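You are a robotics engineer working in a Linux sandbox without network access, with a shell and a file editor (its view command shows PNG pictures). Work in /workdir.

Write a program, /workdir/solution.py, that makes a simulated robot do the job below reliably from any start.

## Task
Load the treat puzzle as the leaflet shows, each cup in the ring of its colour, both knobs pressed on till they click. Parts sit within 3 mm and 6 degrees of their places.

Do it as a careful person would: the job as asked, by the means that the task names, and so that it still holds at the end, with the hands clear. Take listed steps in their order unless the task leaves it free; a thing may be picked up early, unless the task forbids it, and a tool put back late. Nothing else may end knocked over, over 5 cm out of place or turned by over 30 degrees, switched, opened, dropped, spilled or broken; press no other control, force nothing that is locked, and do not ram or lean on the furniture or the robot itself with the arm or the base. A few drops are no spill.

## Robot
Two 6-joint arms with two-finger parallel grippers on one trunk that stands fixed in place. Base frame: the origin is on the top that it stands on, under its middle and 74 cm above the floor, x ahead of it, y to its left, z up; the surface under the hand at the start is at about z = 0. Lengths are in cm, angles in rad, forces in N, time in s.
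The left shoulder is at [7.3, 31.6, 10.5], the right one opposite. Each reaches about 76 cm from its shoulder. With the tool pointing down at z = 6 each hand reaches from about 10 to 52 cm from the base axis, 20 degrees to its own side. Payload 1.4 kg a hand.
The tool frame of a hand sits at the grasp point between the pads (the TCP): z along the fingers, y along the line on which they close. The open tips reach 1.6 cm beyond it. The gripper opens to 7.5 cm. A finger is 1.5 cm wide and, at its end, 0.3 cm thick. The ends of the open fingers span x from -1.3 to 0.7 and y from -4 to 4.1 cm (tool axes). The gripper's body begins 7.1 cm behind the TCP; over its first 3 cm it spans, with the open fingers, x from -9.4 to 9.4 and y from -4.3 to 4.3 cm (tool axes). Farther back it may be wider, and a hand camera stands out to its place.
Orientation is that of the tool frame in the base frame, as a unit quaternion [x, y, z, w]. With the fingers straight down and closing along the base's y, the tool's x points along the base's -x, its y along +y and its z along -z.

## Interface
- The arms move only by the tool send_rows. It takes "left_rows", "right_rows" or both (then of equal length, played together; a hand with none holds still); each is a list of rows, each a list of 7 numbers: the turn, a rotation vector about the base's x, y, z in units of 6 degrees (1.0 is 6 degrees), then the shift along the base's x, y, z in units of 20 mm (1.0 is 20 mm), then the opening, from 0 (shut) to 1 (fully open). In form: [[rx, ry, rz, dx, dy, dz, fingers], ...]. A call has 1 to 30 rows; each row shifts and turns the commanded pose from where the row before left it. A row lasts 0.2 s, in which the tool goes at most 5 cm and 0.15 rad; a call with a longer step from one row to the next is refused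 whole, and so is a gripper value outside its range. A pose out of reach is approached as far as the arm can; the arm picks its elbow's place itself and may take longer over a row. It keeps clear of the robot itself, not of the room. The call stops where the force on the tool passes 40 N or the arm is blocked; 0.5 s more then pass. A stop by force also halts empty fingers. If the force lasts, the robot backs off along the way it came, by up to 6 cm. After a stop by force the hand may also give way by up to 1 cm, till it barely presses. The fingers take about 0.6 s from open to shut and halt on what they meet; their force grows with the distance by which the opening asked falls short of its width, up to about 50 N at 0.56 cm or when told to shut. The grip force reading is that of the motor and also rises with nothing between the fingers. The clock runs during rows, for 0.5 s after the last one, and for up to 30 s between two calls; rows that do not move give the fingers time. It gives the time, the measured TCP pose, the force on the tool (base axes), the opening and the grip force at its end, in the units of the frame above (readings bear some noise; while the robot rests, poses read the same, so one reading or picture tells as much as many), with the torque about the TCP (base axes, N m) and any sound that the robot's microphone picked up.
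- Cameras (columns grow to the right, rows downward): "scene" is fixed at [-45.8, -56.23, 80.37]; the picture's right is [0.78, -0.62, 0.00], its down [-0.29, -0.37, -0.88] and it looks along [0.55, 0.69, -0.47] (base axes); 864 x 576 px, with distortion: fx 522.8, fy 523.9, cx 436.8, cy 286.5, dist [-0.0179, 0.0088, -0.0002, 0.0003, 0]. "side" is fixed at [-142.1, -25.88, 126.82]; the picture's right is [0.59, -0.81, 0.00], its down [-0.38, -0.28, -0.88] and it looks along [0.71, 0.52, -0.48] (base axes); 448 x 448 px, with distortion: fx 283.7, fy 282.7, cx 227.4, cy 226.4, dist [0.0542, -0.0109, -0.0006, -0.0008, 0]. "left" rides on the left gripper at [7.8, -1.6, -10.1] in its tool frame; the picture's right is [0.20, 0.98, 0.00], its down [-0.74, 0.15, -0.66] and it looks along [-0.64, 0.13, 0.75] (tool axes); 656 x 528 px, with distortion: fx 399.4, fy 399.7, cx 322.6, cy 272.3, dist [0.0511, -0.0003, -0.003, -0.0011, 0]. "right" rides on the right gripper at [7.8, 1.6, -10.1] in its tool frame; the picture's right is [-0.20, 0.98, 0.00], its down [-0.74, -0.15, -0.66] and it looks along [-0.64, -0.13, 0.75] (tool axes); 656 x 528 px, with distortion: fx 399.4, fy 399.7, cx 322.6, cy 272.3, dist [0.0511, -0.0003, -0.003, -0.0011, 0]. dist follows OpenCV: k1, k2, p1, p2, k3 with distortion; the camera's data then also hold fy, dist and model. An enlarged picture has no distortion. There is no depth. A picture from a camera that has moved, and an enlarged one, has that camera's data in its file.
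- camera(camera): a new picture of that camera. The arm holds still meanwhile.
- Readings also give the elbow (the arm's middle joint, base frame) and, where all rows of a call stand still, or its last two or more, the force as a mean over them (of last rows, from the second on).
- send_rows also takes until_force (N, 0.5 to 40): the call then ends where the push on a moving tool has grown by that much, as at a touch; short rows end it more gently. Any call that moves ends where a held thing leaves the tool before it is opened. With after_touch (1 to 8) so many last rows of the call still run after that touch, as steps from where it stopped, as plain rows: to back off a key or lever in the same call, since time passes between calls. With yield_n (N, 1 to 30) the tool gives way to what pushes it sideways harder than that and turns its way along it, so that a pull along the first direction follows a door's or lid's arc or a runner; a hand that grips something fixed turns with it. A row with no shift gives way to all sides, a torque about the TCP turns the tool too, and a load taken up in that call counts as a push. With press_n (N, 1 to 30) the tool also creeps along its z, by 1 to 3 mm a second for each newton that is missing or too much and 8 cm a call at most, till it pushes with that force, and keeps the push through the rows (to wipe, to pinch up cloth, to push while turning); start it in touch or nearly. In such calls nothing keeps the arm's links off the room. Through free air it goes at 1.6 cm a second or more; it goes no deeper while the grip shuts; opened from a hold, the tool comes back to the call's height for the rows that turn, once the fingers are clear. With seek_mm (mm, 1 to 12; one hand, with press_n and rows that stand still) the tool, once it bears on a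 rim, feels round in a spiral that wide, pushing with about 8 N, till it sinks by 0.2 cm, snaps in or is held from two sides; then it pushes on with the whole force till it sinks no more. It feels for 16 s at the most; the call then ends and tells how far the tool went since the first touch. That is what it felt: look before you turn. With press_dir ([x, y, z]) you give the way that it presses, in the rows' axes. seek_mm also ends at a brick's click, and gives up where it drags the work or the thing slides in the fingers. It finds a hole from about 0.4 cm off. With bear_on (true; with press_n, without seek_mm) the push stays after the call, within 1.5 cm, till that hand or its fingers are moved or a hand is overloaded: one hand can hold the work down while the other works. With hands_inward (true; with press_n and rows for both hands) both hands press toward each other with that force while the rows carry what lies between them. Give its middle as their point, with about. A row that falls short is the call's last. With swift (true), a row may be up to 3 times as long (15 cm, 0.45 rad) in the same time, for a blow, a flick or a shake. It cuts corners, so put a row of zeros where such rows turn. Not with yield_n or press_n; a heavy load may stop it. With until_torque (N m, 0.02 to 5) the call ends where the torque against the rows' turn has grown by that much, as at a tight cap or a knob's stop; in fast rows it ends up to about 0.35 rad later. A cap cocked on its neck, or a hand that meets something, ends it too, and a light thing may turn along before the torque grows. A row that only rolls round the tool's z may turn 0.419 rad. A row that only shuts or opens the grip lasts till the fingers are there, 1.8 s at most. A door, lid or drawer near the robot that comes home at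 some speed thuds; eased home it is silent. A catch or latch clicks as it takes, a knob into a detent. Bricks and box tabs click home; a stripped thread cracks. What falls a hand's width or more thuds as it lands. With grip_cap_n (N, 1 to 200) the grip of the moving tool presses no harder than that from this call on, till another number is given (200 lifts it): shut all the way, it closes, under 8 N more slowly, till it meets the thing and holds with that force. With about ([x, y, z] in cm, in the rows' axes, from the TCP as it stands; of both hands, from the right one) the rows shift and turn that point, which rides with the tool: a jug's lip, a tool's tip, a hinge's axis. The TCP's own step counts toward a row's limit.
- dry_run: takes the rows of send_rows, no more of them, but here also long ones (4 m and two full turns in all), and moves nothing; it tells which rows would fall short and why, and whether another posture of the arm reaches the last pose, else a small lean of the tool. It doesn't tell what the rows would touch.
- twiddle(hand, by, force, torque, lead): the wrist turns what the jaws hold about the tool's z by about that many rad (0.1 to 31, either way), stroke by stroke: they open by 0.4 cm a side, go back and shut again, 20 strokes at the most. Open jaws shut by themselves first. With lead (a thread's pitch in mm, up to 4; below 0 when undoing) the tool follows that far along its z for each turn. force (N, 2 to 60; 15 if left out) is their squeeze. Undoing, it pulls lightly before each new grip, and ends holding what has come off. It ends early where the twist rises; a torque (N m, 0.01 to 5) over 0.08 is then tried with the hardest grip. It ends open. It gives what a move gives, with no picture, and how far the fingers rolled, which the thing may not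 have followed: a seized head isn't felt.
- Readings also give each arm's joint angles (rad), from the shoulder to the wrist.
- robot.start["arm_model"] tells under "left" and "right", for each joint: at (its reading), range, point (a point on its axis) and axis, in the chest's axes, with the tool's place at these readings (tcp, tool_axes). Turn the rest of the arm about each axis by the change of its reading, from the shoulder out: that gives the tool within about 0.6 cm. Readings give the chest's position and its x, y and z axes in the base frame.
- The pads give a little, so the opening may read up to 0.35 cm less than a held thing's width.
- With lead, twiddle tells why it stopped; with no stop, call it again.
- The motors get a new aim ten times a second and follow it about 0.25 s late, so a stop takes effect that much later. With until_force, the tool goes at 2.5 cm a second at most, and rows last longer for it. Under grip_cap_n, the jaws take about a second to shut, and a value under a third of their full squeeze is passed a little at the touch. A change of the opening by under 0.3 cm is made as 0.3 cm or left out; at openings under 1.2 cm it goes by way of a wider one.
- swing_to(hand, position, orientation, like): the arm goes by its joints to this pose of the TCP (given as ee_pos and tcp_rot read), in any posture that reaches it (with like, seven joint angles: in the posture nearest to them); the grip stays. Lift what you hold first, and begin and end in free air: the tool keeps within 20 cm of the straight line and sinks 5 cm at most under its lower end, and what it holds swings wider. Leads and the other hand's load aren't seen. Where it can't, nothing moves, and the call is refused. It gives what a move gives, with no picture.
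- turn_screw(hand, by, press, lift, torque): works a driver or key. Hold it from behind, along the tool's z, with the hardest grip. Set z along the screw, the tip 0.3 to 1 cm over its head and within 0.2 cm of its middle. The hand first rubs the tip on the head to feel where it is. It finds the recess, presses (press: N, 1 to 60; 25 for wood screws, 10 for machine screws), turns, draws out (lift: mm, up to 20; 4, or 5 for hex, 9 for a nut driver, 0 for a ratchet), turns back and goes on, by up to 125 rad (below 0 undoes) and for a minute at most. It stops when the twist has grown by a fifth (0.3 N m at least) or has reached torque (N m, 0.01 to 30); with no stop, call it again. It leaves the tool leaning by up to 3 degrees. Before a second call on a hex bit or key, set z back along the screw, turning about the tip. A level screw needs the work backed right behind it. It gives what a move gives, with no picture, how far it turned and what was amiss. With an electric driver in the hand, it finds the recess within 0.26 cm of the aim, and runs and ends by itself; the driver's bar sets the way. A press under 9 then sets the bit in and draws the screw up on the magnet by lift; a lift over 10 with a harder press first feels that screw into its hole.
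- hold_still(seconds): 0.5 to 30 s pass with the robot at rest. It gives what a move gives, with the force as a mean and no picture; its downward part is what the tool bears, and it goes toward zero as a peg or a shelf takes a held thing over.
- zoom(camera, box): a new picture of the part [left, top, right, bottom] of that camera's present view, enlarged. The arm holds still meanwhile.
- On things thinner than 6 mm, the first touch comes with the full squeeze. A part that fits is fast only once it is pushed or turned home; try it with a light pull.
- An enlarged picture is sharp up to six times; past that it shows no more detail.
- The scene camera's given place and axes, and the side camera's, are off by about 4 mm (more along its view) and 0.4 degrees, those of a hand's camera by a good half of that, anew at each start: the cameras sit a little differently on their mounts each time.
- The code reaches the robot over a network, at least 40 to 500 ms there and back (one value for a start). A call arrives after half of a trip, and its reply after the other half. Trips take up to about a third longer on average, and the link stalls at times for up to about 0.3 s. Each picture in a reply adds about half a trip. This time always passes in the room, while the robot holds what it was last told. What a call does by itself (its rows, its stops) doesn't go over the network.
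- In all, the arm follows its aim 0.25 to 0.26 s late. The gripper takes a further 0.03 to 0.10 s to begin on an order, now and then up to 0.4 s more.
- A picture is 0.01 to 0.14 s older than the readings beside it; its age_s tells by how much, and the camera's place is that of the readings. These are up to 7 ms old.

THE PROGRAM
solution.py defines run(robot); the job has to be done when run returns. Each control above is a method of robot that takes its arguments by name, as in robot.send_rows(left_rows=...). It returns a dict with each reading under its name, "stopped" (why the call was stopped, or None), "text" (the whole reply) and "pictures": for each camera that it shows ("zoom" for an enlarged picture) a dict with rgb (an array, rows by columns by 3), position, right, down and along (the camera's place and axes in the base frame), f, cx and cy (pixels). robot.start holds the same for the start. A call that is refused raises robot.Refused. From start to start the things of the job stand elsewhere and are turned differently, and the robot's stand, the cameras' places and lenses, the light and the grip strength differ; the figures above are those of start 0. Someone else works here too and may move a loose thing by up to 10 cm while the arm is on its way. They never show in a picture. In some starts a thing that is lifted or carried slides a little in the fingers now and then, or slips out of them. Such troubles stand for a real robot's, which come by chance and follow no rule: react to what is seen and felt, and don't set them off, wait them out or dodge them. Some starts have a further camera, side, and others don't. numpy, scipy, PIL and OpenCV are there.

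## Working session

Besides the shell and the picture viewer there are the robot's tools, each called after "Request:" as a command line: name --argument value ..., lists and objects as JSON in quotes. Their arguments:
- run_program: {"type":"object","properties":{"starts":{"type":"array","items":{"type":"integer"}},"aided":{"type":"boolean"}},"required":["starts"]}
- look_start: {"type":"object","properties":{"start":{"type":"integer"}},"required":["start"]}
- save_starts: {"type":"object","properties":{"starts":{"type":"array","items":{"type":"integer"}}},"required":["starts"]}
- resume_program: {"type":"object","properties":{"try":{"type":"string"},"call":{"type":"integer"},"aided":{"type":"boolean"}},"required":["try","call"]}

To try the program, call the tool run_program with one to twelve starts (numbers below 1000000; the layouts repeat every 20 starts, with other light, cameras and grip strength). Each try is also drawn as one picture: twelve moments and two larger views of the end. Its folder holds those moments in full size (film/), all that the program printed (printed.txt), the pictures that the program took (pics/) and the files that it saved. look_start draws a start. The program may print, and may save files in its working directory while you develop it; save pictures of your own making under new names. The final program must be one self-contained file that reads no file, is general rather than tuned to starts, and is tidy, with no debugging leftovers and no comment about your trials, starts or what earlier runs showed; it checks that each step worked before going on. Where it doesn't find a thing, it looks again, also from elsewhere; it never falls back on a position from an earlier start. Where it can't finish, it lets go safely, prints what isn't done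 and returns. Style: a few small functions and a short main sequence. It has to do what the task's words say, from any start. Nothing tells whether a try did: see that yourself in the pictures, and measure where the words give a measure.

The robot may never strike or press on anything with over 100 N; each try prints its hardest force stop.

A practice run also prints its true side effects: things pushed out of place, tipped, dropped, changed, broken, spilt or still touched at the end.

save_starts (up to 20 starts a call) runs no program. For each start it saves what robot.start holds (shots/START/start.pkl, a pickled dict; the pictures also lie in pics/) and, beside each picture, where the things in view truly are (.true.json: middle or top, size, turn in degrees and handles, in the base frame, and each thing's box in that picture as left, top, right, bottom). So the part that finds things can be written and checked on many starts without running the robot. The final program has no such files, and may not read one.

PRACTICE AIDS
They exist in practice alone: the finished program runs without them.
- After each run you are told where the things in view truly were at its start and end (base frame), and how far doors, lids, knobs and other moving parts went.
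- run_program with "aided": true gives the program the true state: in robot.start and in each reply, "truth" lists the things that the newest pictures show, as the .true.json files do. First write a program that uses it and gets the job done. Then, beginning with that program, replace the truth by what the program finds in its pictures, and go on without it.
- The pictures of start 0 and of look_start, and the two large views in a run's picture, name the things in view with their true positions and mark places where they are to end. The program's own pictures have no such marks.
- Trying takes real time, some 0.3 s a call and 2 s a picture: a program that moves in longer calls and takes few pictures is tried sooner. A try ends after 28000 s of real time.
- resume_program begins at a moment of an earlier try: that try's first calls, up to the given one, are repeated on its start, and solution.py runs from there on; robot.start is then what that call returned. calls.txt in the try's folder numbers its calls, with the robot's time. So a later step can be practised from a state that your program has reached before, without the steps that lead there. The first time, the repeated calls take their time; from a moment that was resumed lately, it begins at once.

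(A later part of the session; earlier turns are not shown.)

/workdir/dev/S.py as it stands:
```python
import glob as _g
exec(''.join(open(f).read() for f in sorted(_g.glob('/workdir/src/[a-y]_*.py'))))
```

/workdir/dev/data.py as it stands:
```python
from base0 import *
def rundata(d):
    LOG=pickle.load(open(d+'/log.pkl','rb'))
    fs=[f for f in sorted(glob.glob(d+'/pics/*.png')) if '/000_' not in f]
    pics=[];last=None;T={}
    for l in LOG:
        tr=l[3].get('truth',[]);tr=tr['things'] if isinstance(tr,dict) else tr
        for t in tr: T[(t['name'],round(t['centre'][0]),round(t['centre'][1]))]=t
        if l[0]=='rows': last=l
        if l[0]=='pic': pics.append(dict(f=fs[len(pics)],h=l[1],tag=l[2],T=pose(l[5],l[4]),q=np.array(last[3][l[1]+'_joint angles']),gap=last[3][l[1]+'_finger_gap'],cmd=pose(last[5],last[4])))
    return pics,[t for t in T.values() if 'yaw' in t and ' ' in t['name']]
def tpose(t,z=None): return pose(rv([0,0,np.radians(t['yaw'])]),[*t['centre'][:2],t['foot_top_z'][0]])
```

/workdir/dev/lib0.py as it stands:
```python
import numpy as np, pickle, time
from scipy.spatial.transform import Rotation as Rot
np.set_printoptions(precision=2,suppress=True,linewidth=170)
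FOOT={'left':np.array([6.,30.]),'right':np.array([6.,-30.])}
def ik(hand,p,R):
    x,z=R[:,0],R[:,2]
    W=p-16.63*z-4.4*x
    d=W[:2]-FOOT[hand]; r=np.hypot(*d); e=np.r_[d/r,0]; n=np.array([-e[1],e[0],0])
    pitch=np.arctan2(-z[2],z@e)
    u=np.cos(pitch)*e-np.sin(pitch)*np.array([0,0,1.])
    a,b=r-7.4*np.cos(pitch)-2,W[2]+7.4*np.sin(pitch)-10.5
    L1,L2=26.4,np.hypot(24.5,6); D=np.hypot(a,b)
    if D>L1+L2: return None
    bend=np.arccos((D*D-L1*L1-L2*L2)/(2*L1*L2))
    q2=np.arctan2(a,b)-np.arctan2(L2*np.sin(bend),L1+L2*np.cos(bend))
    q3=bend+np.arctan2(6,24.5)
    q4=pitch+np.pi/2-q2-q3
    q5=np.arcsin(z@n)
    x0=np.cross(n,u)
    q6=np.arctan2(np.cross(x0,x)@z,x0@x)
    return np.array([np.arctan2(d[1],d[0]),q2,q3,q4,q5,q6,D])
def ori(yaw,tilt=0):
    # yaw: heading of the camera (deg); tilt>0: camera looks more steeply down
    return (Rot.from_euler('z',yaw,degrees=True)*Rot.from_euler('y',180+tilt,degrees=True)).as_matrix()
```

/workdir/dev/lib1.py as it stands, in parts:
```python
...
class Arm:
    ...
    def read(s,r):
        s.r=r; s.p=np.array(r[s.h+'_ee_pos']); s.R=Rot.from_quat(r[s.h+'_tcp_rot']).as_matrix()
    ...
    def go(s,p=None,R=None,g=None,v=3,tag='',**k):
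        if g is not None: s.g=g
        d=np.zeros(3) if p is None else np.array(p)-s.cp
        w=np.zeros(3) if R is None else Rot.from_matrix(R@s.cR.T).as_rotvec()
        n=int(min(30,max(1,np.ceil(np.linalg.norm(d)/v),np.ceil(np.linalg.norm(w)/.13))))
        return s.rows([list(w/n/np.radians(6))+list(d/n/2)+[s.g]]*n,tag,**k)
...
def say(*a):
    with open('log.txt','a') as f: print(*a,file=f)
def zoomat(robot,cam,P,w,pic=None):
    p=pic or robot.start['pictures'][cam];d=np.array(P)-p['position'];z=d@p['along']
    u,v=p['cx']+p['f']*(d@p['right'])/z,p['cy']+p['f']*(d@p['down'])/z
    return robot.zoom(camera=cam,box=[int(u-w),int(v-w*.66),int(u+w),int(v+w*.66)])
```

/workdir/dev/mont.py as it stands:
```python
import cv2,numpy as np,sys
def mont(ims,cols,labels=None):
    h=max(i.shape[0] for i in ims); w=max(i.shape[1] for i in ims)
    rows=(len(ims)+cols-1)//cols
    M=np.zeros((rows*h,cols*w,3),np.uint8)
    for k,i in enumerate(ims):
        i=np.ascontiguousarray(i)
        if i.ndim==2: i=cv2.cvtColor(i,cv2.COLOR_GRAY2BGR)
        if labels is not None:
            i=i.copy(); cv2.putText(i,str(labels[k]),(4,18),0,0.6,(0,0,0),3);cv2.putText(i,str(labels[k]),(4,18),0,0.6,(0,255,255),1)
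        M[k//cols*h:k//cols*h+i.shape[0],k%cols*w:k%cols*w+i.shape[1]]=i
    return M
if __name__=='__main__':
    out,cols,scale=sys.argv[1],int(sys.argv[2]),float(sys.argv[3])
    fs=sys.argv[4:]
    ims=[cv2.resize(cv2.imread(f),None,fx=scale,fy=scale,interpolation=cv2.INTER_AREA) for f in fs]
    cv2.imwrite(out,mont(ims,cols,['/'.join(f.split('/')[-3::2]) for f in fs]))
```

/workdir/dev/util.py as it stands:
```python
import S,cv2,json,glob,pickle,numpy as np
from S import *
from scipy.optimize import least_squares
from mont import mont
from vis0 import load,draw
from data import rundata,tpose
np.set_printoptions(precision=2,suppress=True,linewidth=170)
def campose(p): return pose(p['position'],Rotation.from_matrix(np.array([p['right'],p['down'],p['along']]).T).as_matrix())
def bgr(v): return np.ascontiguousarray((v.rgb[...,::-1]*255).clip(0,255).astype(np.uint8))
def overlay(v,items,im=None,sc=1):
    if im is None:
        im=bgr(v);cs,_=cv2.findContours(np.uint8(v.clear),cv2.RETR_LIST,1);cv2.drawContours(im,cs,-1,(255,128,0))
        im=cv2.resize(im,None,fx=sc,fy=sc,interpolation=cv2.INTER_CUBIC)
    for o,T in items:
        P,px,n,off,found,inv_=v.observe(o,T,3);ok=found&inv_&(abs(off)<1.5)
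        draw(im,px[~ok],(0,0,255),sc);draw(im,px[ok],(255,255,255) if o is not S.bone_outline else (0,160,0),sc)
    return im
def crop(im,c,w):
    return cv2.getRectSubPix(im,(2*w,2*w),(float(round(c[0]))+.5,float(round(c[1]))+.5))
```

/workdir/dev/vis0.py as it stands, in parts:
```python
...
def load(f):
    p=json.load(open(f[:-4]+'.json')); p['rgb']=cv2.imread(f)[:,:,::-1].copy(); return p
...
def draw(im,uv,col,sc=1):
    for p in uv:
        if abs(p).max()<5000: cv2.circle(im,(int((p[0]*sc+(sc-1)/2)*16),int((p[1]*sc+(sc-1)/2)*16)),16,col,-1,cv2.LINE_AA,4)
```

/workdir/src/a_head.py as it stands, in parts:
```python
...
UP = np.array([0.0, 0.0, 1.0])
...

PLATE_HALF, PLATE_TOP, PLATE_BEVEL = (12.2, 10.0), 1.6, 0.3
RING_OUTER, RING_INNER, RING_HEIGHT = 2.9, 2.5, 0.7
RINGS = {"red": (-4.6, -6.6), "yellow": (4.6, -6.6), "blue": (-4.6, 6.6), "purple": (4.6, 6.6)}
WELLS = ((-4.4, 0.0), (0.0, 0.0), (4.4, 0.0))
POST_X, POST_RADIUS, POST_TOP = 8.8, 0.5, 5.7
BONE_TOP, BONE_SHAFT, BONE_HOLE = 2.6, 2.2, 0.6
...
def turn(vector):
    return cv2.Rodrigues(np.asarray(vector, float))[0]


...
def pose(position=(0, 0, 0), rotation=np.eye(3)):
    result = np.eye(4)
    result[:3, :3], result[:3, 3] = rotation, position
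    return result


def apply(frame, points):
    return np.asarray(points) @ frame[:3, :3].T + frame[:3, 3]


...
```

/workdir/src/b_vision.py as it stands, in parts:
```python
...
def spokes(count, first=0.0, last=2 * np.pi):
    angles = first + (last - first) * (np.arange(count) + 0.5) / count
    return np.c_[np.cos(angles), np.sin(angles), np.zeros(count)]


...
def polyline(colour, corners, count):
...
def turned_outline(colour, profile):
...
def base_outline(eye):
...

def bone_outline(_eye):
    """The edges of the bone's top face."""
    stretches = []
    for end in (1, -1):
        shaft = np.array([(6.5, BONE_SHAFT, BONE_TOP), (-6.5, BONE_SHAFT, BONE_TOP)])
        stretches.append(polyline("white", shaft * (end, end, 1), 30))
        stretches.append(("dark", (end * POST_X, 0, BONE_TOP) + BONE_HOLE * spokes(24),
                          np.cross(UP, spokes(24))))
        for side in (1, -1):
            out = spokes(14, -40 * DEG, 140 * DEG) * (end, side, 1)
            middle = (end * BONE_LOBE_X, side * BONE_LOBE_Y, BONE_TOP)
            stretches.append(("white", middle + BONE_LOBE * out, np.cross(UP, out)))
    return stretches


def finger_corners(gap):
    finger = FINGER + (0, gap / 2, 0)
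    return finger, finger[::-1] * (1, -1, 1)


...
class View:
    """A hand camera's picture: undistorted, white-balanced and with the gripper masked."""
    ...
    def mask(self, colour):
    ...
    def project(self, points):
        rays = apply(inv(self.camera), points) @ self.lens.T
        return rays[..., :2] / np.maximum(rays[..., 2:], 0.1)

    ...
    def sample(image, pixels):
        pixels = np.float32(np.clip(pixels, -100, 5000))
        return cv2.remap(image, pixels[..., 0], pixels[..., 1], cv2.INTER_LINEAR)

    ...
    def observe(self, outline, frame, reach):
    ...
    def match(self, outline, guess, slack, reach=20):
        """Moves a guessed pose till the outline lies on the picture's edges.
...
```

View /workdir/v/a.png

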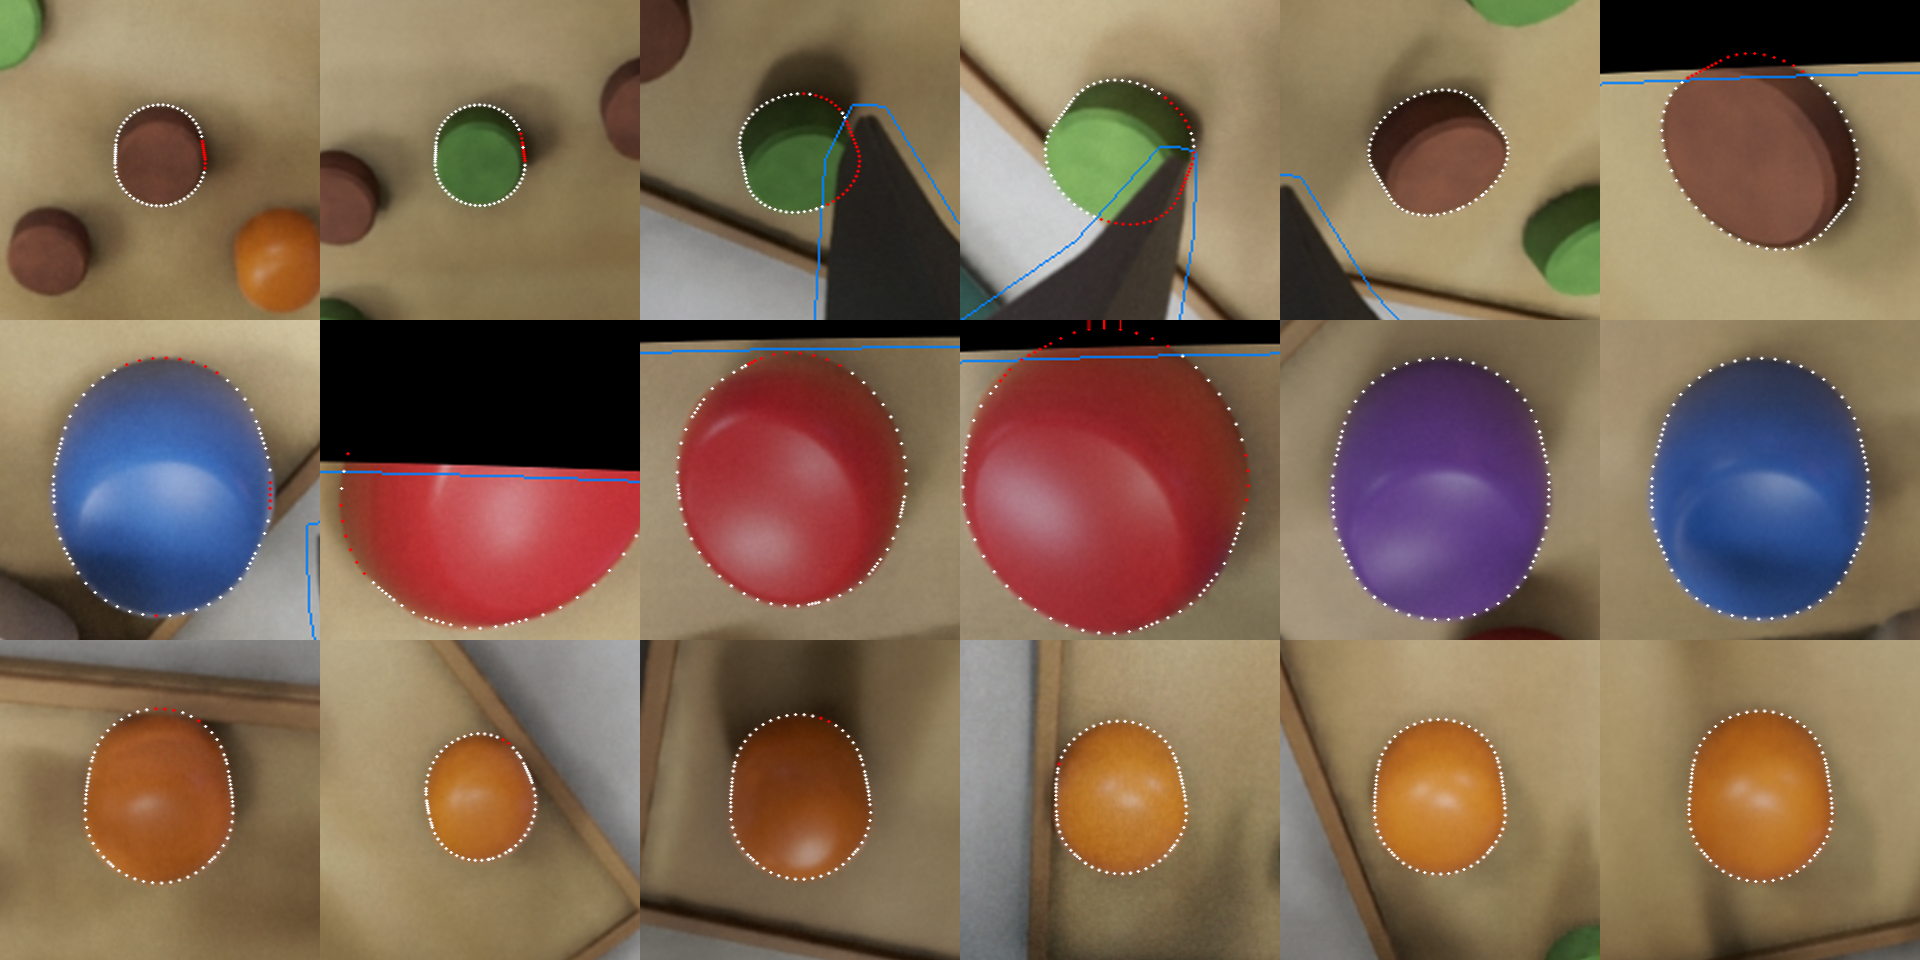

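View /workdir/v/b.png

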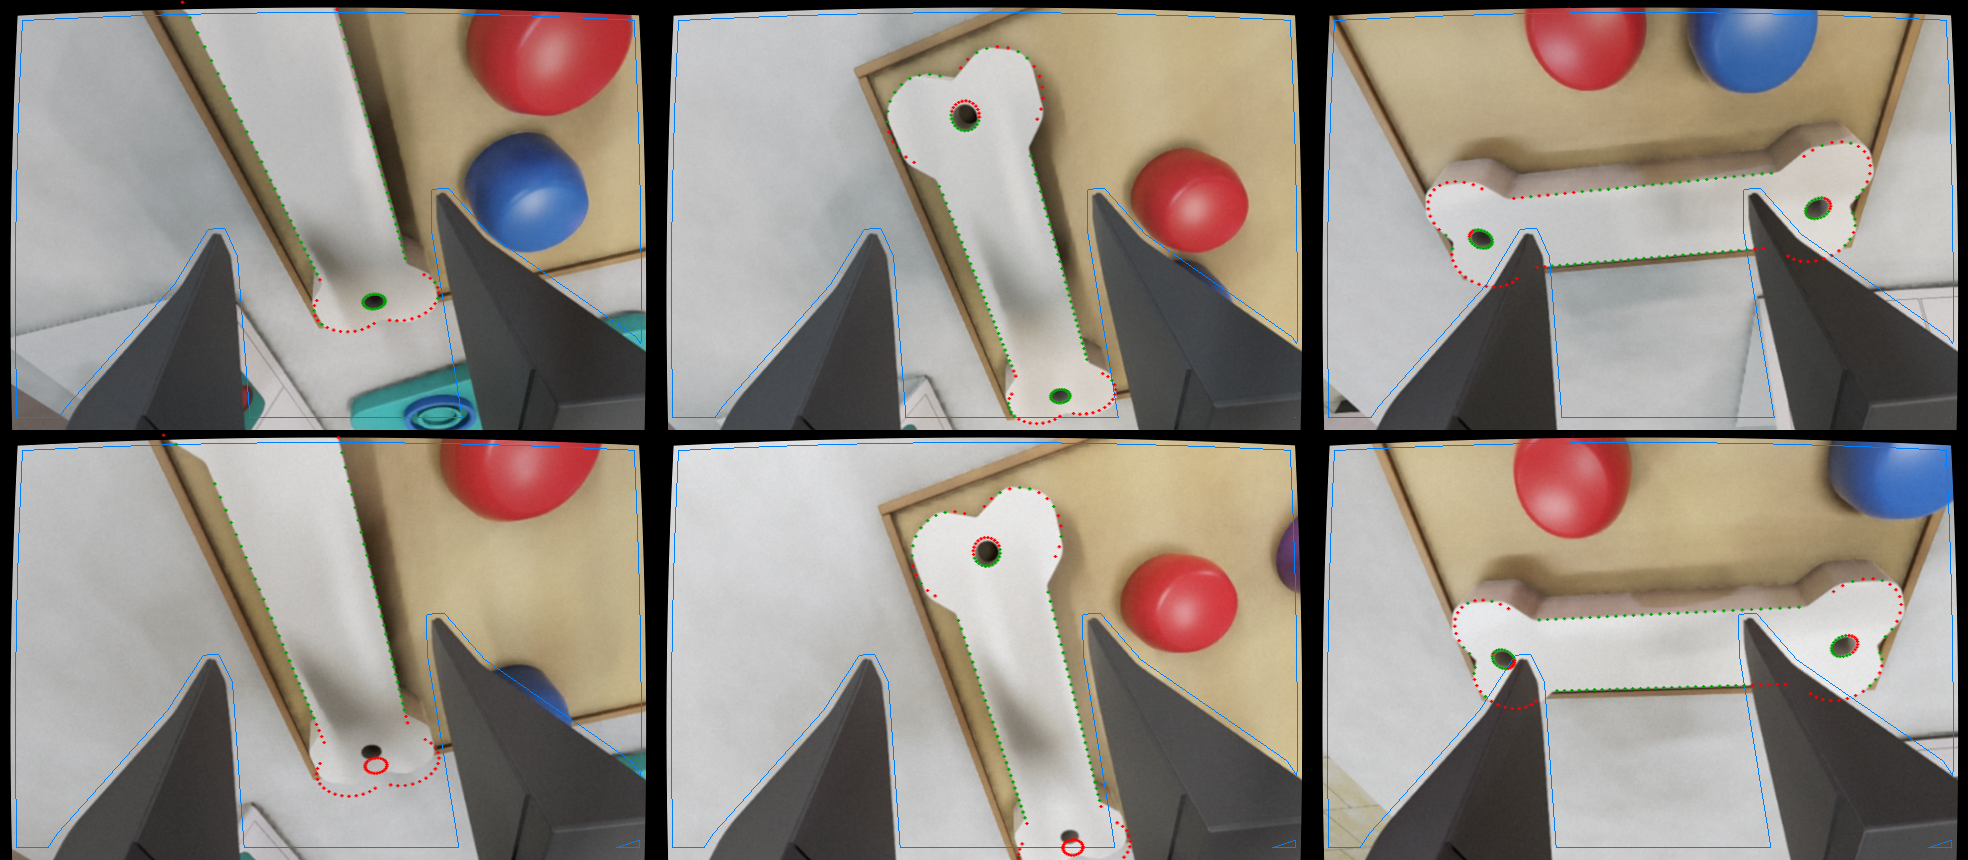

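```bash
cd /workdir; cat dev/lib0.py dev/lib1.py - > solution.py <<'E'
def run(robot):
    L=Arm(robot,'left');R=Arm(robot,'right')
    tr=robot.start['truth']; tr=tr['things'] if isinstance(tr,dict) else tr
    R.go([15,-55,12],ori(-60)); L.go([15,55,12],ori(60))
    p=robot.start['pictures']['scene'];Z=[]
    for t in tr:
        if 'board' in t['name'] or 'leaf' in t['name']: continue
        w=max(72,t['size'][0]*.6*p['f']/np.linalg.norm(p['position']-t['centre']))
        try: Z.append((t,zoomat(robot,'scene',t['centre'],w)['pictures']['zoom']))
        except robot.Refused as e: say(e)
    pickle.dump(Z,open('z.pkl','wb'))
    # re-sync test
    L.go([25,35,10],ori(0))
    for p in ([25,30,10],[25,30,10],[25,30.3,10],[35,20,10]):
        r=robot.swing_to(hand='left',position=p,orientation=[0,1,0,0],like=L.r['left_joint angles']);L.read(r);say('swing',p,r['t'],L.p,r['stopped']);L.cp=np.array(p,float)
        for d in(1,-1,-1,1): L.go(L.cp+d*np.ones(3),v=.3)
E
```

```text
(no output)
```

Request:
run_program --starts '[7,15]' --aided true

```text
start 7: the program ran to its end; ended at 51 s after 38 calls; force stops 0; side effects: none; picture: runs/006_start7/film.png
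truly, at the start (base frame, cm): puzzle base middle [29.3, 15.5, 2.9], turned 9.0 degrees; mint treat middle [35.8, 49.2, 1.6], turned 23.0 degrees; liver treat middle [37.4, 39.8, 1.6], turned 114.0 degrees; mint treat middle [32.6, 32.4, 1.6], turned 6.0 degrees; liver treat middle [31.0, 49.4, 1.6], turned -86.0 degrees; mint treat middle [26.9, 39.0, 1.6], turned -48.0 degrees; liver treat middle [23.0, 44.0, 1.6], turned 15.0 degrees; mint treat middle [37.3, 44.2, 1.6], turned -165.0 degrees; hiding cup middle [27.8, -9.0, 2.7], turned -124.0 degrees; hiding cup middle [31.2, -18.2, 2.7], turned -93.0 degrees; hiding cup middle [11.7, -16.6, 1.9], turned 133.0 degrees; hiding cup middle [14.5, -6.5, 1.9], turned -177.0 degrees; bone cover middle [39.5, -13.6, 2.1], turned -93.0 degrees; lock knob middle [23.6, 49.4, 2.1], turned -86.0 degrees; lock knob middle [26.4, 31.6, 2.1], turned 122.0 degrees; treat parts board middle [31.5, 42.4, 0.6], turned -86.0 degrees
truly, at the end (base frame, cm): puzzle base middle [29.3, 15.5, 2.9], turned 9.0 degrees; mint treat middle [35.8, 49.2, 1.6], turned 23.0 degrees; liver treat middle [37.4, 39.8, 1.6], turned 114.0 degrees; mint treat middle [32.6, 32.4, 1.6], turned 6.0 degrees; liver treat middle [31.0, 49.4, 1.6], turned -86.0 degrees; mint treat middle [26.9, 39.0, 1.6], turned -48.0 degrees; liver treat middle [23.0, 44.0, 1.6], turned 15.0 degrees; mint treat middle [37.3, 44.2, 1.6], turned -165.0 degrees; hiding cup middle [27.8, -9.0, 2.7], turned -124.0 degrees; hiding cup middle [31.2, -18.2, 2.7], turned -93.0 degrees; hiding cup middle [11.7, -16.6, 1.9], turned 133.0 degrees; hiding cup middle [14.5, -6.5, 1.9], turned -177.0 degrees; bone cover middle [39.5, -13.6, 2.1], turned -93.0 degrees; lock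 knob middle [23.6, 49.4, 2.1], turned -86.0 degrees; lock knob middle [26.4, 31.6, 2.1], turned 122.0 degrees; puzzle leaflet middle [58.4, 17.6, 13.3], turned -84.0 degrees

start 15: the program ran to its end; ended at 42 s after 38 calls; force stops 0; side effects: none; picture: runs/006_start15/film.png
truly, at the start (base frame, cm): puzzle base middle [20.1, 9.6, 2.9], turned 11.0 degrees; mint treat middle [35.6, 47.8, 1.6], turned -33.0 degrees; liver treat middle [32.3, 36.5, 1.6], turned -2.0 degrees; mint treat middle [32.9, 29.6, 1.6], turned 44.0 degrees; liver treat middle [17.1, 28.7, 1.6], turned 147.0 degrees; mint treat middle [23.9, 45.3, 1.6], turned -113.0 degrees; liver treat middle [38.8, 23.9, 0.8], turned -23.0 degrees; mint treat middle [18.0, 35.3, 1.6], turned -7.0 degrees; hiding cup middle [24.3, -9.5, 2.7], turned -21.0 degrees; hiding cup middle [23.7, -27.5, 2.7], turned -95.0 degrees; hiding cup middle [2.2, -13.7, 1.9], turned 85.0 degrees; hiding cup middle [18.3, -20.3, 2.7], turned 118.0 degrees; bone cover middle [33.3, -19.0, 2.1], turned -90.0 degrees; lock knob middle [18.3, 40.5, 2.1], turned -9.0 degrees; lock knob middle [22.2, 29.8, 2.1], turned 60.0 degrees; treat parts board middle [25.5, 38.0, 0.6], turned -90.0 degrees
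truly, at the end (base frame, cm): puzzle base middle [20.1, 9.6, 2.9], turned 11.0 degrees; mint treat middle [35.6, 47.8, 1.6], turned -33.0 degrees; liver treat middle [32.3, 36.5, 1.6], turned -2.0 degrees; mint treat middle [32.9, 29.6, 1.6], turned 44.0 degrees; liver treat middle [17.1, 28.7, 1.6], turned 147.0 degrees; mint treat middle [23.9, 45.3, 1.6], turned -113.0 degrees; liver treat middle [38.8, 23.9, 0.8], turned -23.0 degrees; mint treat middle [18.0, 35.3, 1.6], turned -7.0 degrees; hiding cup middle [24.3, -9.5, 2.7], turned -21.0 degrees; hiding cup middle [23.7, -27.5, 2.7], turned -95.0 degrees; hiding cup middle [2.2, -13.7, 1.9], turned 85.0 degrees; hiding cup middle [18.3, -20.3, 2.7], turned 118.0 degrees; bone cover middle [33.3, -19.0, 2.1], turned -90.0 degrees; lock knob middle [18.3, 40.5, 2.1], turned -9.0 degrees; lock knob middle [22.2, 29.8, 2.1], turned 60.0 degrees; treat parts board middle [25.5, 38.0, 0.6], turned -90.0 degrees
```

```bash
cd /workdir/dev; cut -c1-110 ../runs/006_start7/log.txt | tail -20; cat > f3.py <<'E'
from util import *
PR={'treat':TREAT_PROFILE,'cup':CUP_PROFILE,'knob':KNOB_PROFILE};O={k:[] for k in PR};big=[]
sl=np.array([0,0,0,1,1,.01])
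for s in(7,15):
    for t,p in pickle.load(open(f'../runs/006_start{s}/z.pkl','rb')):
        v=View(p,campose(p),np.eye(4));k=t['name'].split()[1];T=tpose(t)
        if k not in PR: big.append((k,v,T));continue
        c=v.project(np.array(t['centre']))
        col=max({'treat':[t['name'].split()[0]],'knob':['orange'],'cup':list(RINGS)}[k],key=lambda q:v.mask(q)[int(c[1])-25:int(c[1])+25,int(c[0])-25:int(c[0])+25].sum())
        m=v.match(turned_outline(col,PR[k]),T,sl,45)
        if m.hits>25: O[k].append([v,col,m,T])
def prof(k,x):
    if k=='treat': return [(x[3]-x[0],0),(x[3],x[0]),(x[3],x[2]-x[1]),(x[3]-x[1],x[2])]
    if k=='cup': return [(x[0],0),(x[1],x[2]),(x[3],x[4])]
    return [(x[0],0),(x[0],x[1]),(x[2],2.15),(x[3],x[4])]
X={'treat':[.15,.15,1.5,1.3],'cup':[2.3,2.2,2.8,1.6,3.8],'knob':[1.38,1.6,1.15,.6,2.5]}
ims=[]
from scipy.optimize import minimize
for k in PR:
    def f(x):
        o=[]
        for e in O[k]:
            v,col,m,T=e;ol=turned_outline(col,prof(k,x));e[2]=m2=v.match(ol,pose([*m.pose[:2,3],T[2,3]]),sl,5)
            *_,off,fo,iv=v.observe(ol,m2.pose,5);o.append(np.mean(np.log1p(off**2+9*~fo)))
        return np.mean(o)
    x=np.array(X[k]);r=minimize(f,x,method='Nelder-Mead',options=dict(initial_simplex=np.vstack([x,x-.08*np.eye(len(x))]),maxfev=150));x=r.x
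    print(k,len(O[k]),x.round(3).tolist(),f(x))
    for v,col,m,T in O[k][:1]+O[k][-1:]:
        ims.append(crop(overlay(v,[(turned_outline(col,prof(k,x)),m.pose)],sc=2),2*v.project(m.pose[:3,3]+UP*1.5),160))
cv2.imwrite('../v/a.png',mont(ims,6))
pickle.dump(big,open('big.pkl','wb'))
E
python3 f3.py
```

```text
swing [25, 30, 10] 16.1 [25.1  29.96  9.94] None
 t 18.1 cmd [26. 31. 11.] err [-0.09 -0.23 -0.08] [-0.57 -0.23  0.11] F [-0.9, -0.2, -0.5] gap 7.49 0.0  
 t 20.1 cmd [25. 30. 10.] err [ 0.07 -0.16  0.11] [-0.69  0.57 -0.11] F [1.8, 0.5, 0.7] gap 7.49 0.1  
 t 22.1 cmd [24. 29.  9.] err [ 0.05 -0.11  0.04] [-0.69  0.57 -0.11] F [1.0, 0.8, 0.5] gap 7.49 0.1  
 t 24.1 cmd [25. 30. 10.] err [-0.14 -0.33 -0.12] [-0.57 -0.11  0.11] F [-1.0, -1.4, -0.5] gap 7.49 0.1  
swing [25, 30, 10] 25.1 [24.87 29.75  9.84] None
 t 27.1 cmd [26. 31. 11.] err [-0.11 -0.23 -0.05] [-0.57 -0.23  0.11] F [-1.1, -0.9, -0.7] gap 7.49 0.0  
 t 29.1 cmd [25. 30. 10.] err [ 0.03 -0.04  0.03] [-0.57  0.57 -0.11] F [1.0, 1.4, 1.5] gap 7.49 0.0  
 t 31.1 cmd [24. 29.  9.] err [ 0.01 -0.12  0.09] [-0.69  0.57 -0.11] F [1.0, 0.4, 0.6] gap 7.49 0.1  
 t 33.0 cmd [25. 30. 10.] err [-0.11 -0.29 -0.22] [-0.57 -0.11  0.11] F [-1.9, -0.1, -0.6] gap 7.49 0.2  
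swing [25, 30.3, 10] 34.1 [24.92 29.97  9.87] None
 t 36.1 cmd [26.  31.3 11. ] err [-0.1  -0.24 -0.05] [-0.57 -0.23  0.11] F [-1.6, -0.5, -0.7] gap 7.49 0.1  
 t 38.1 cmd [25.  30.3 10. ] err [ 0.07 -0.07  0.02] [-0.57  0.57 -0.11] F [0.7, 1.0, -0.6] gap 7.49 0.1  
 t 40.0 cmd [24.  29.3  9. ] err [ 0.03 -0.08  0.05] [-0.57  0.57 -0.11] F [2.3, -0.2, 0.5] gap 7.49 0.1  
 t 42.0 cmd [25.  30.3 10. ] err [-0.08 -0.3  -0.06] [-0.57 -0.23  0.11] F [-0.9, -0.1, -0.9] gap 7.49 0.0  
swing [35, 20, 10] 43.4 [34.86 20.   10.1 ] None
 t 45.4 cmd [36. 21. 11.] err [-0.17 -0.22  0.02] [-0.69 -0.11  0.11] F [0.1, 1.1, -0.2] gap 7.49 0.1  
 t 47.4 cmd [35. 20. 10.] err [-0.01 -0.07 -0.15] [-0.46  1.03 -0.11] F [2.1, -0.7, 0.3] gap 7.49 0.1  
 t 49.3 cmd [34. 19.  9.] err [ 0.02 -0.06 -0.15] [-0.46  1.03 -0.11] F [1.4, 0.8, 0.4] gap 7.49 0.1  
 t 51.3 cmd [35. 20. 10.] err [-0.13 -0.27  0.01] [-0.69 -0.11  0.11] F [-2.0, 0.9, -0.2] gap 7.49 0.0  
treat 14 [0.071, 0.164, 1.53, 1.298] 0.34861341384037287
cup 7 [2.328, 2.335, 2.184, 1.886, 3.616] 0.40554786297216544
knob 3 [1.398, 1.617, 1.175, 0.548, 2.48] 0.8216392910910657
```

View /workdir/v/a.png

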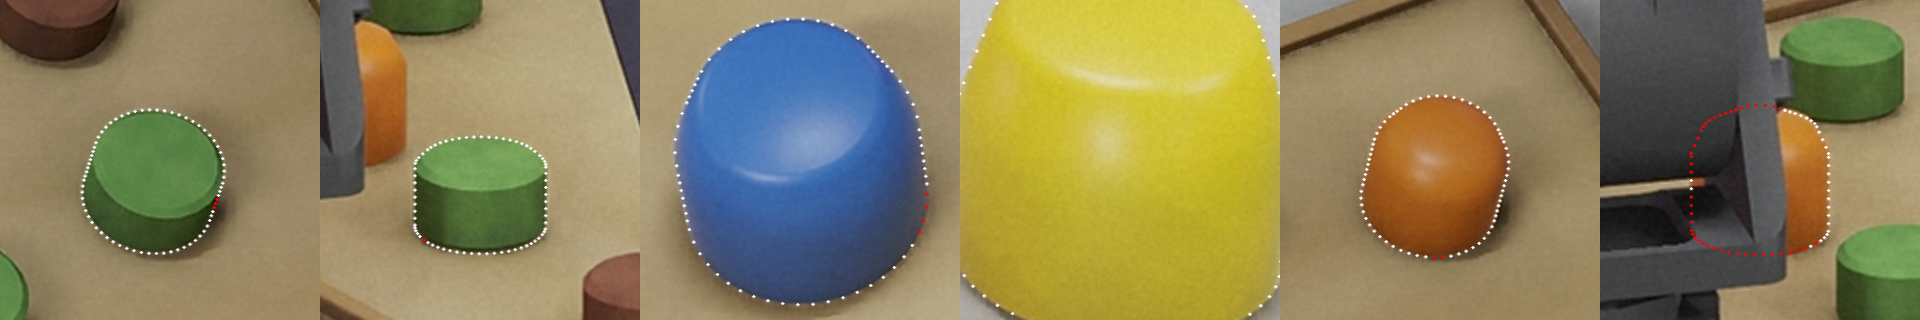

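```bash
cd /workdir/dev; cat >> util.py <<'E'
def rectify(v,T,z,x0,x1,y0,y1,sc,grid=True):
    X,Y=np.meshgrid(np.arange(x0,x1,1/sc),np.arange(y0,y1,1/sc))
    im=v.sample(bgr(v),v.project(apply(T,np.dstack([X,Y,0*X+z]))))
    if grid:
      for x in range(int(np.ceil(x0)),int(x1)+1):
        cv2.putText(im,str(x),(int((x-x0)*sc),12),0,.4,(0,0,255))
        for y in range(int(np.ceil(y0)),int(y1)+1): cv2.drawMarker(im,(round((x-x0)*sc),round((y-y0)*sc)),(0,0,255),0,5)
    return im
E
cat > f4.py <<'E'
from util import *
big=pickle.load(open('big.pkl','rb'));ims=[]
for k,v,T in big:
    if k=='cover':
        m=v.match(bone_outline,T,np.array([0,0,1*DEG,1,1,.01]),45);print(m.hits)
        if len(ims)<2: ims.append(np.hstack([rectify(v,m.pose,2.6,5.5,11.5,-4,4,72),rectify(v,m.pose@pose(rotation=turn(UP*np.pi)),2.6,5.5,11.5,-4,4,72)]))
    else:
        m=v.match(lambda e:base_outline(e)[:8],T,np.array([.3*DEG,.3*DEG,1*DEG,1,1,1]),45);print(m.hits,m.share,m.pose[:3,3]-T[:3,3])
        im=overlay(v,[(base_outline,m.pose)])
        for x in(-4.4,0,4.4):
            for r in(1.45,1.75): draw(im,v.project(apply(m.pose,(x,0,2.0)+r*spokes(16))),(0,0,0))
        for x in(-8.8,8.8):
            draw(im,v.project(apply(m.pose,(x,0,1.6)+.5*spokes(8))),(0,0,0));draw(im,v.project(apply(m.pose,[(x,0,5.7)])),(0,0,255))
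        ims.append(im)
cv2.imwrite('../v/a.png',mont(ims,2))
E
python3 f4.py
```

```text
281 0.7317708333333334 [ 0.67 -0.31  0.06]
72
210 0.546875 [0.28 0.39 0.74]
32
```

View /workdir/v/a.png

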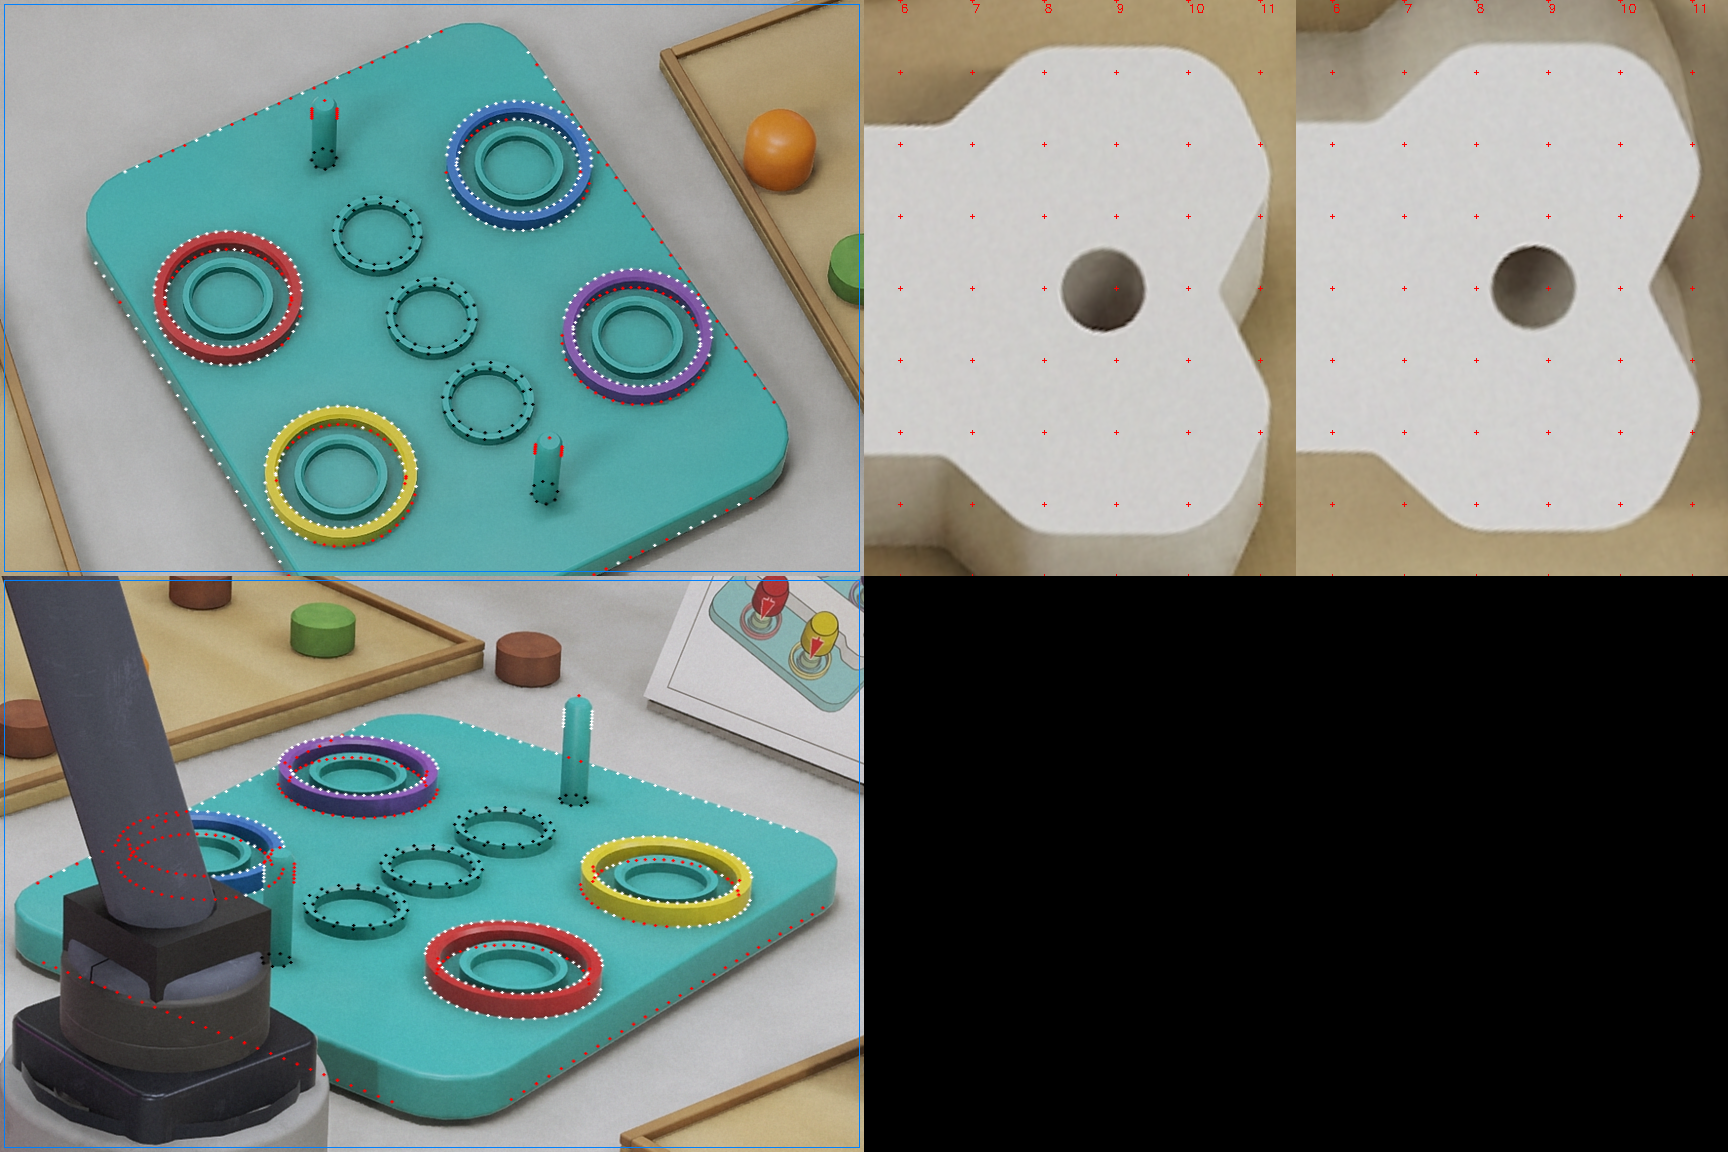

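```bash
cd /workdir && python3 - <<'E'
import re
s=open('src/a_head.py').read()
s=s.replace("1.6, 0.3\n","1.6, 0.12\n").replace("8.8, 0.5, 5.7","8.8, 0.47, 5.7")
s=re.sub(r'BONE_TOP, BONE_SHAFT.*?1\.9\n','''BONE_TOP, BONE_SHAFT, BONE_HOLE = 2.6, 2.3, 0.58
BONE_QUARTER = ((10.42, 0.0), (11.1, 1.35), (11.08, 1.9), (10.65, 2.75), (10.35, 3.13), (9.9, 3.37),
                (8.0, 3.37), (7.6, 3.13), (6.7, BONE_SHAFT), (0.0, BONE_SHAFT))
''',s,flags=re.S)
s=re.sub(r'TREAT_PROFILE = .*','TREAT_PROFILE = ((1.17, 0.0), (1.3, 0.13), (1.3, 1.37), (1.17, 1.5))',s)
s=re.sub(r'CUP_PROFILE = .*','CUP_PROFILE = ((2.34, 0.0), (2.34, 2.2), (1.89, 3.62))',s)
s=re.sub(r'KNOB_PROFILE = .*','KNOB_PROFILE = ((1.4, 0.0), (1.4, 1.6), (1.18, 2.13), (0.55, 2.5))',s)
open('src/a_head.py','w').write(s)
s=open('src/b_vision.py').read()
a=s.index('def bone_outline');b=s.index('def finger_corners')
s=s[:a]+'''def bone_outline(_eye):
    """The edges of the bone's top face, and its two holes."""
    quarter = np.array([(x, y, BONE_TOP) for x, y in BONE_QUARTER])
    half = np.vstack([quarter, quarter[-2::-1] * (-1, 1, 1)])
    hole = BONE_HOLE * spokes(24) + BONE_TOP * UP
    return [stretch for end in (1, -1) for stretch in (
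        polyline("white", half * (end, end, 1), 70),
        ("dark", hole + (end * POST_X, 0, 0), np.cross(UP, spokes(24))))]


'''+s[b:]
open('src/b_vision.py','w').write(s)
E
cd dev; cat > j1.py <<'E'
from util import *
from lib0 import ik
for d in ['003_start1','004_start0','004_start2','004_start13','004_start16']:
  LOG=pickle.load(open(f'../runs/{d}/log.pkl','rb'))
  for h in('left','right'):
    Q=[]
    for l in LOG:
        if l[0]=='rows' and l[1]==h:
            qc=ik(h,l[4],l[5]);qm=ik(h,np.array(l[3][h+'_ee_pos']),Rotation.from_quat(l[3][h+'_tcp_rot']).as_matrix())
            if qc is not None: Q.append((qc[:6],qm[:6],np.array(l[3][h+'_joint angles'])[[0,1,3,4,5,6]]))
    Q=np.array(Q);e=(Q[:,0]-Q[:,1])[1:]*1000;dq=np.diff(Q[:,0],axis=0)
    print(d,h,[(int(np.median((e*np.sign(dq))[abs(dq[:,i])>.03,i])) if (abs(dq[:,i])>.03).any() else None,int(np.percentile(abs(e[:,i]),90))) for i in range(6)])
    if d[2]=='3' and h=='left':
        for k in range(10,35): print(((Q[k,0]-Q[10,0])*1000).round().astype(int),((Q[k,1]-Q[10,0])*1000).round(1))
E
python3 j1.py
```

```text
003_start1 left [(3, 5), (8, 12), (5, 11), (5, 5), (None, 5), (5, 12)]
[0 0 0 0 0 0] [-1.2  4.2 -0.6  1.1 -3.6  6.9]
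[ 3  4 -5  0  0  3] [ 2.4  5.6 -0.9  1.7 -4.8  8.4]
[  6   9 -10   1   0   6] [ 2.4  5.6 -0.9  1.7 -4.8  8.4]
[ 10  13 -15   1   0  10] [ 5.3  6.  -1.7  2.1 -4.8 11.4]
[ 13  18 -19   2   0  13] [ 8.2  6.3 -5.7  1.4 -4.  14.2]
[ 10  13 -15   1   0  10] [ 7.7  6.2 -5.6  1.4 -4.  13.7]
[  6   9 -10   1   0   6] [ 7.2  7.2 -6.7  3.1 -5.2 13.2]
[ 3  4 -5  0  0  3] [ 5.5  4.2 -4.2  0.8 -5.6 11.5]
[0 0 0 0 0 0] [ 2.   5.4 -5.5  2.1 -4.  10. ]
[ 4 -3  4  0  0  4] [ 4.2  4.3 -4.3  0.8 -5.6 10.2]
[ 9 -7  7 -1  0  9] [ 6.6  3.  -3.7  2.8 -4.  12.6]
[ 13 -10  11  -1   0  13] [ 7.1 -2.5  2.2  2.3 -4.  13.1]
[ 17 -13  14  -1   0  17] [11.9 -6.   4.7  2.1 -5.6 17.9]
[ 13 -10  11  -1   0  13] [10.5 -4.8  3.8  1.8 -5.6 16.5]
[ 9 -7  7 -1  0  9] [ 8.6 -4.4  3.4  3.  -4.  16.6]
[ 4 -3  4  0  0  4] [ 6.6 -4.1  3.5  2.6 -4.  14.6]
[0 0 0 0 0 0] [ 5.1 -3.5  3.7  3.5 -5.2 13.1]
[ 0 -2 -4  6  0  0] [ 5.3 -3.4  3.1  3.9 -5.2 13.3]
[ 0 -3 -9 12  0  0] [ 5.  -4.  -1.2  8.8 -5.2 13. ]
[  0  -5 -13  18   0   0] [ 5.8 -4.5 -4.8 14.1 -3.6 11.9]
[  0  -6 -18  24   0   0] [ 6.3 -4.9 -8.1 17.8 -3.6 12.3]
[  0  -5 -13  18   0   0] [ 5.9 -5.7 -6.8 16.1 -5.2 12. ]
[ 0 -3 -9 12  0  0] [ 4.9 -5.1 -7.4 14.5 -4.  11. ]
[ 0 -2 -4  6  0  0] [ 4.8 -4.9 -7.2 11.3 -4.4 10.8]
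[0 0 0 0 0 0] [ 3.2 -4.3 -6.   3.5 -2.4 11.2]
003_start1 right [(1, 4), (14, 28), (13, 35), (2, 15), (None, 8), (6, 11)]
004_start0 left [(3, 10), (8, 14), (7, 13), (5, 12), (5, 6), (8, 13)]
004_start0 right [(5, 10), (8, 17), (6, 20), (7, 14), (9, 9), (8, 10)]
004_start2 left [(5, 11), (7, 13), (7, 14), (9, 10), (5, 5), (6, 11)]
004_start2 right [(6, 10), (11, 15), (10, 13), (6, 8), (8, 9), (4, 7)]
004_start13 left [(5, 7), (8, 16), (6, 14), (2, 7), (5, 6), (10, 13)]
004_start13 right [(4, 6), (14, 20), (13, 21), (4, 11), (4, 7), (8, 10)]
004_start16 left [(3, 6), (8, 15), (7, 12), (6, 10), (7, 7), (7, 11)]
004_start16 right [(6, 7), (13, 16), (13, 16), (9, 11), (6, 6), (4, 6)]
```

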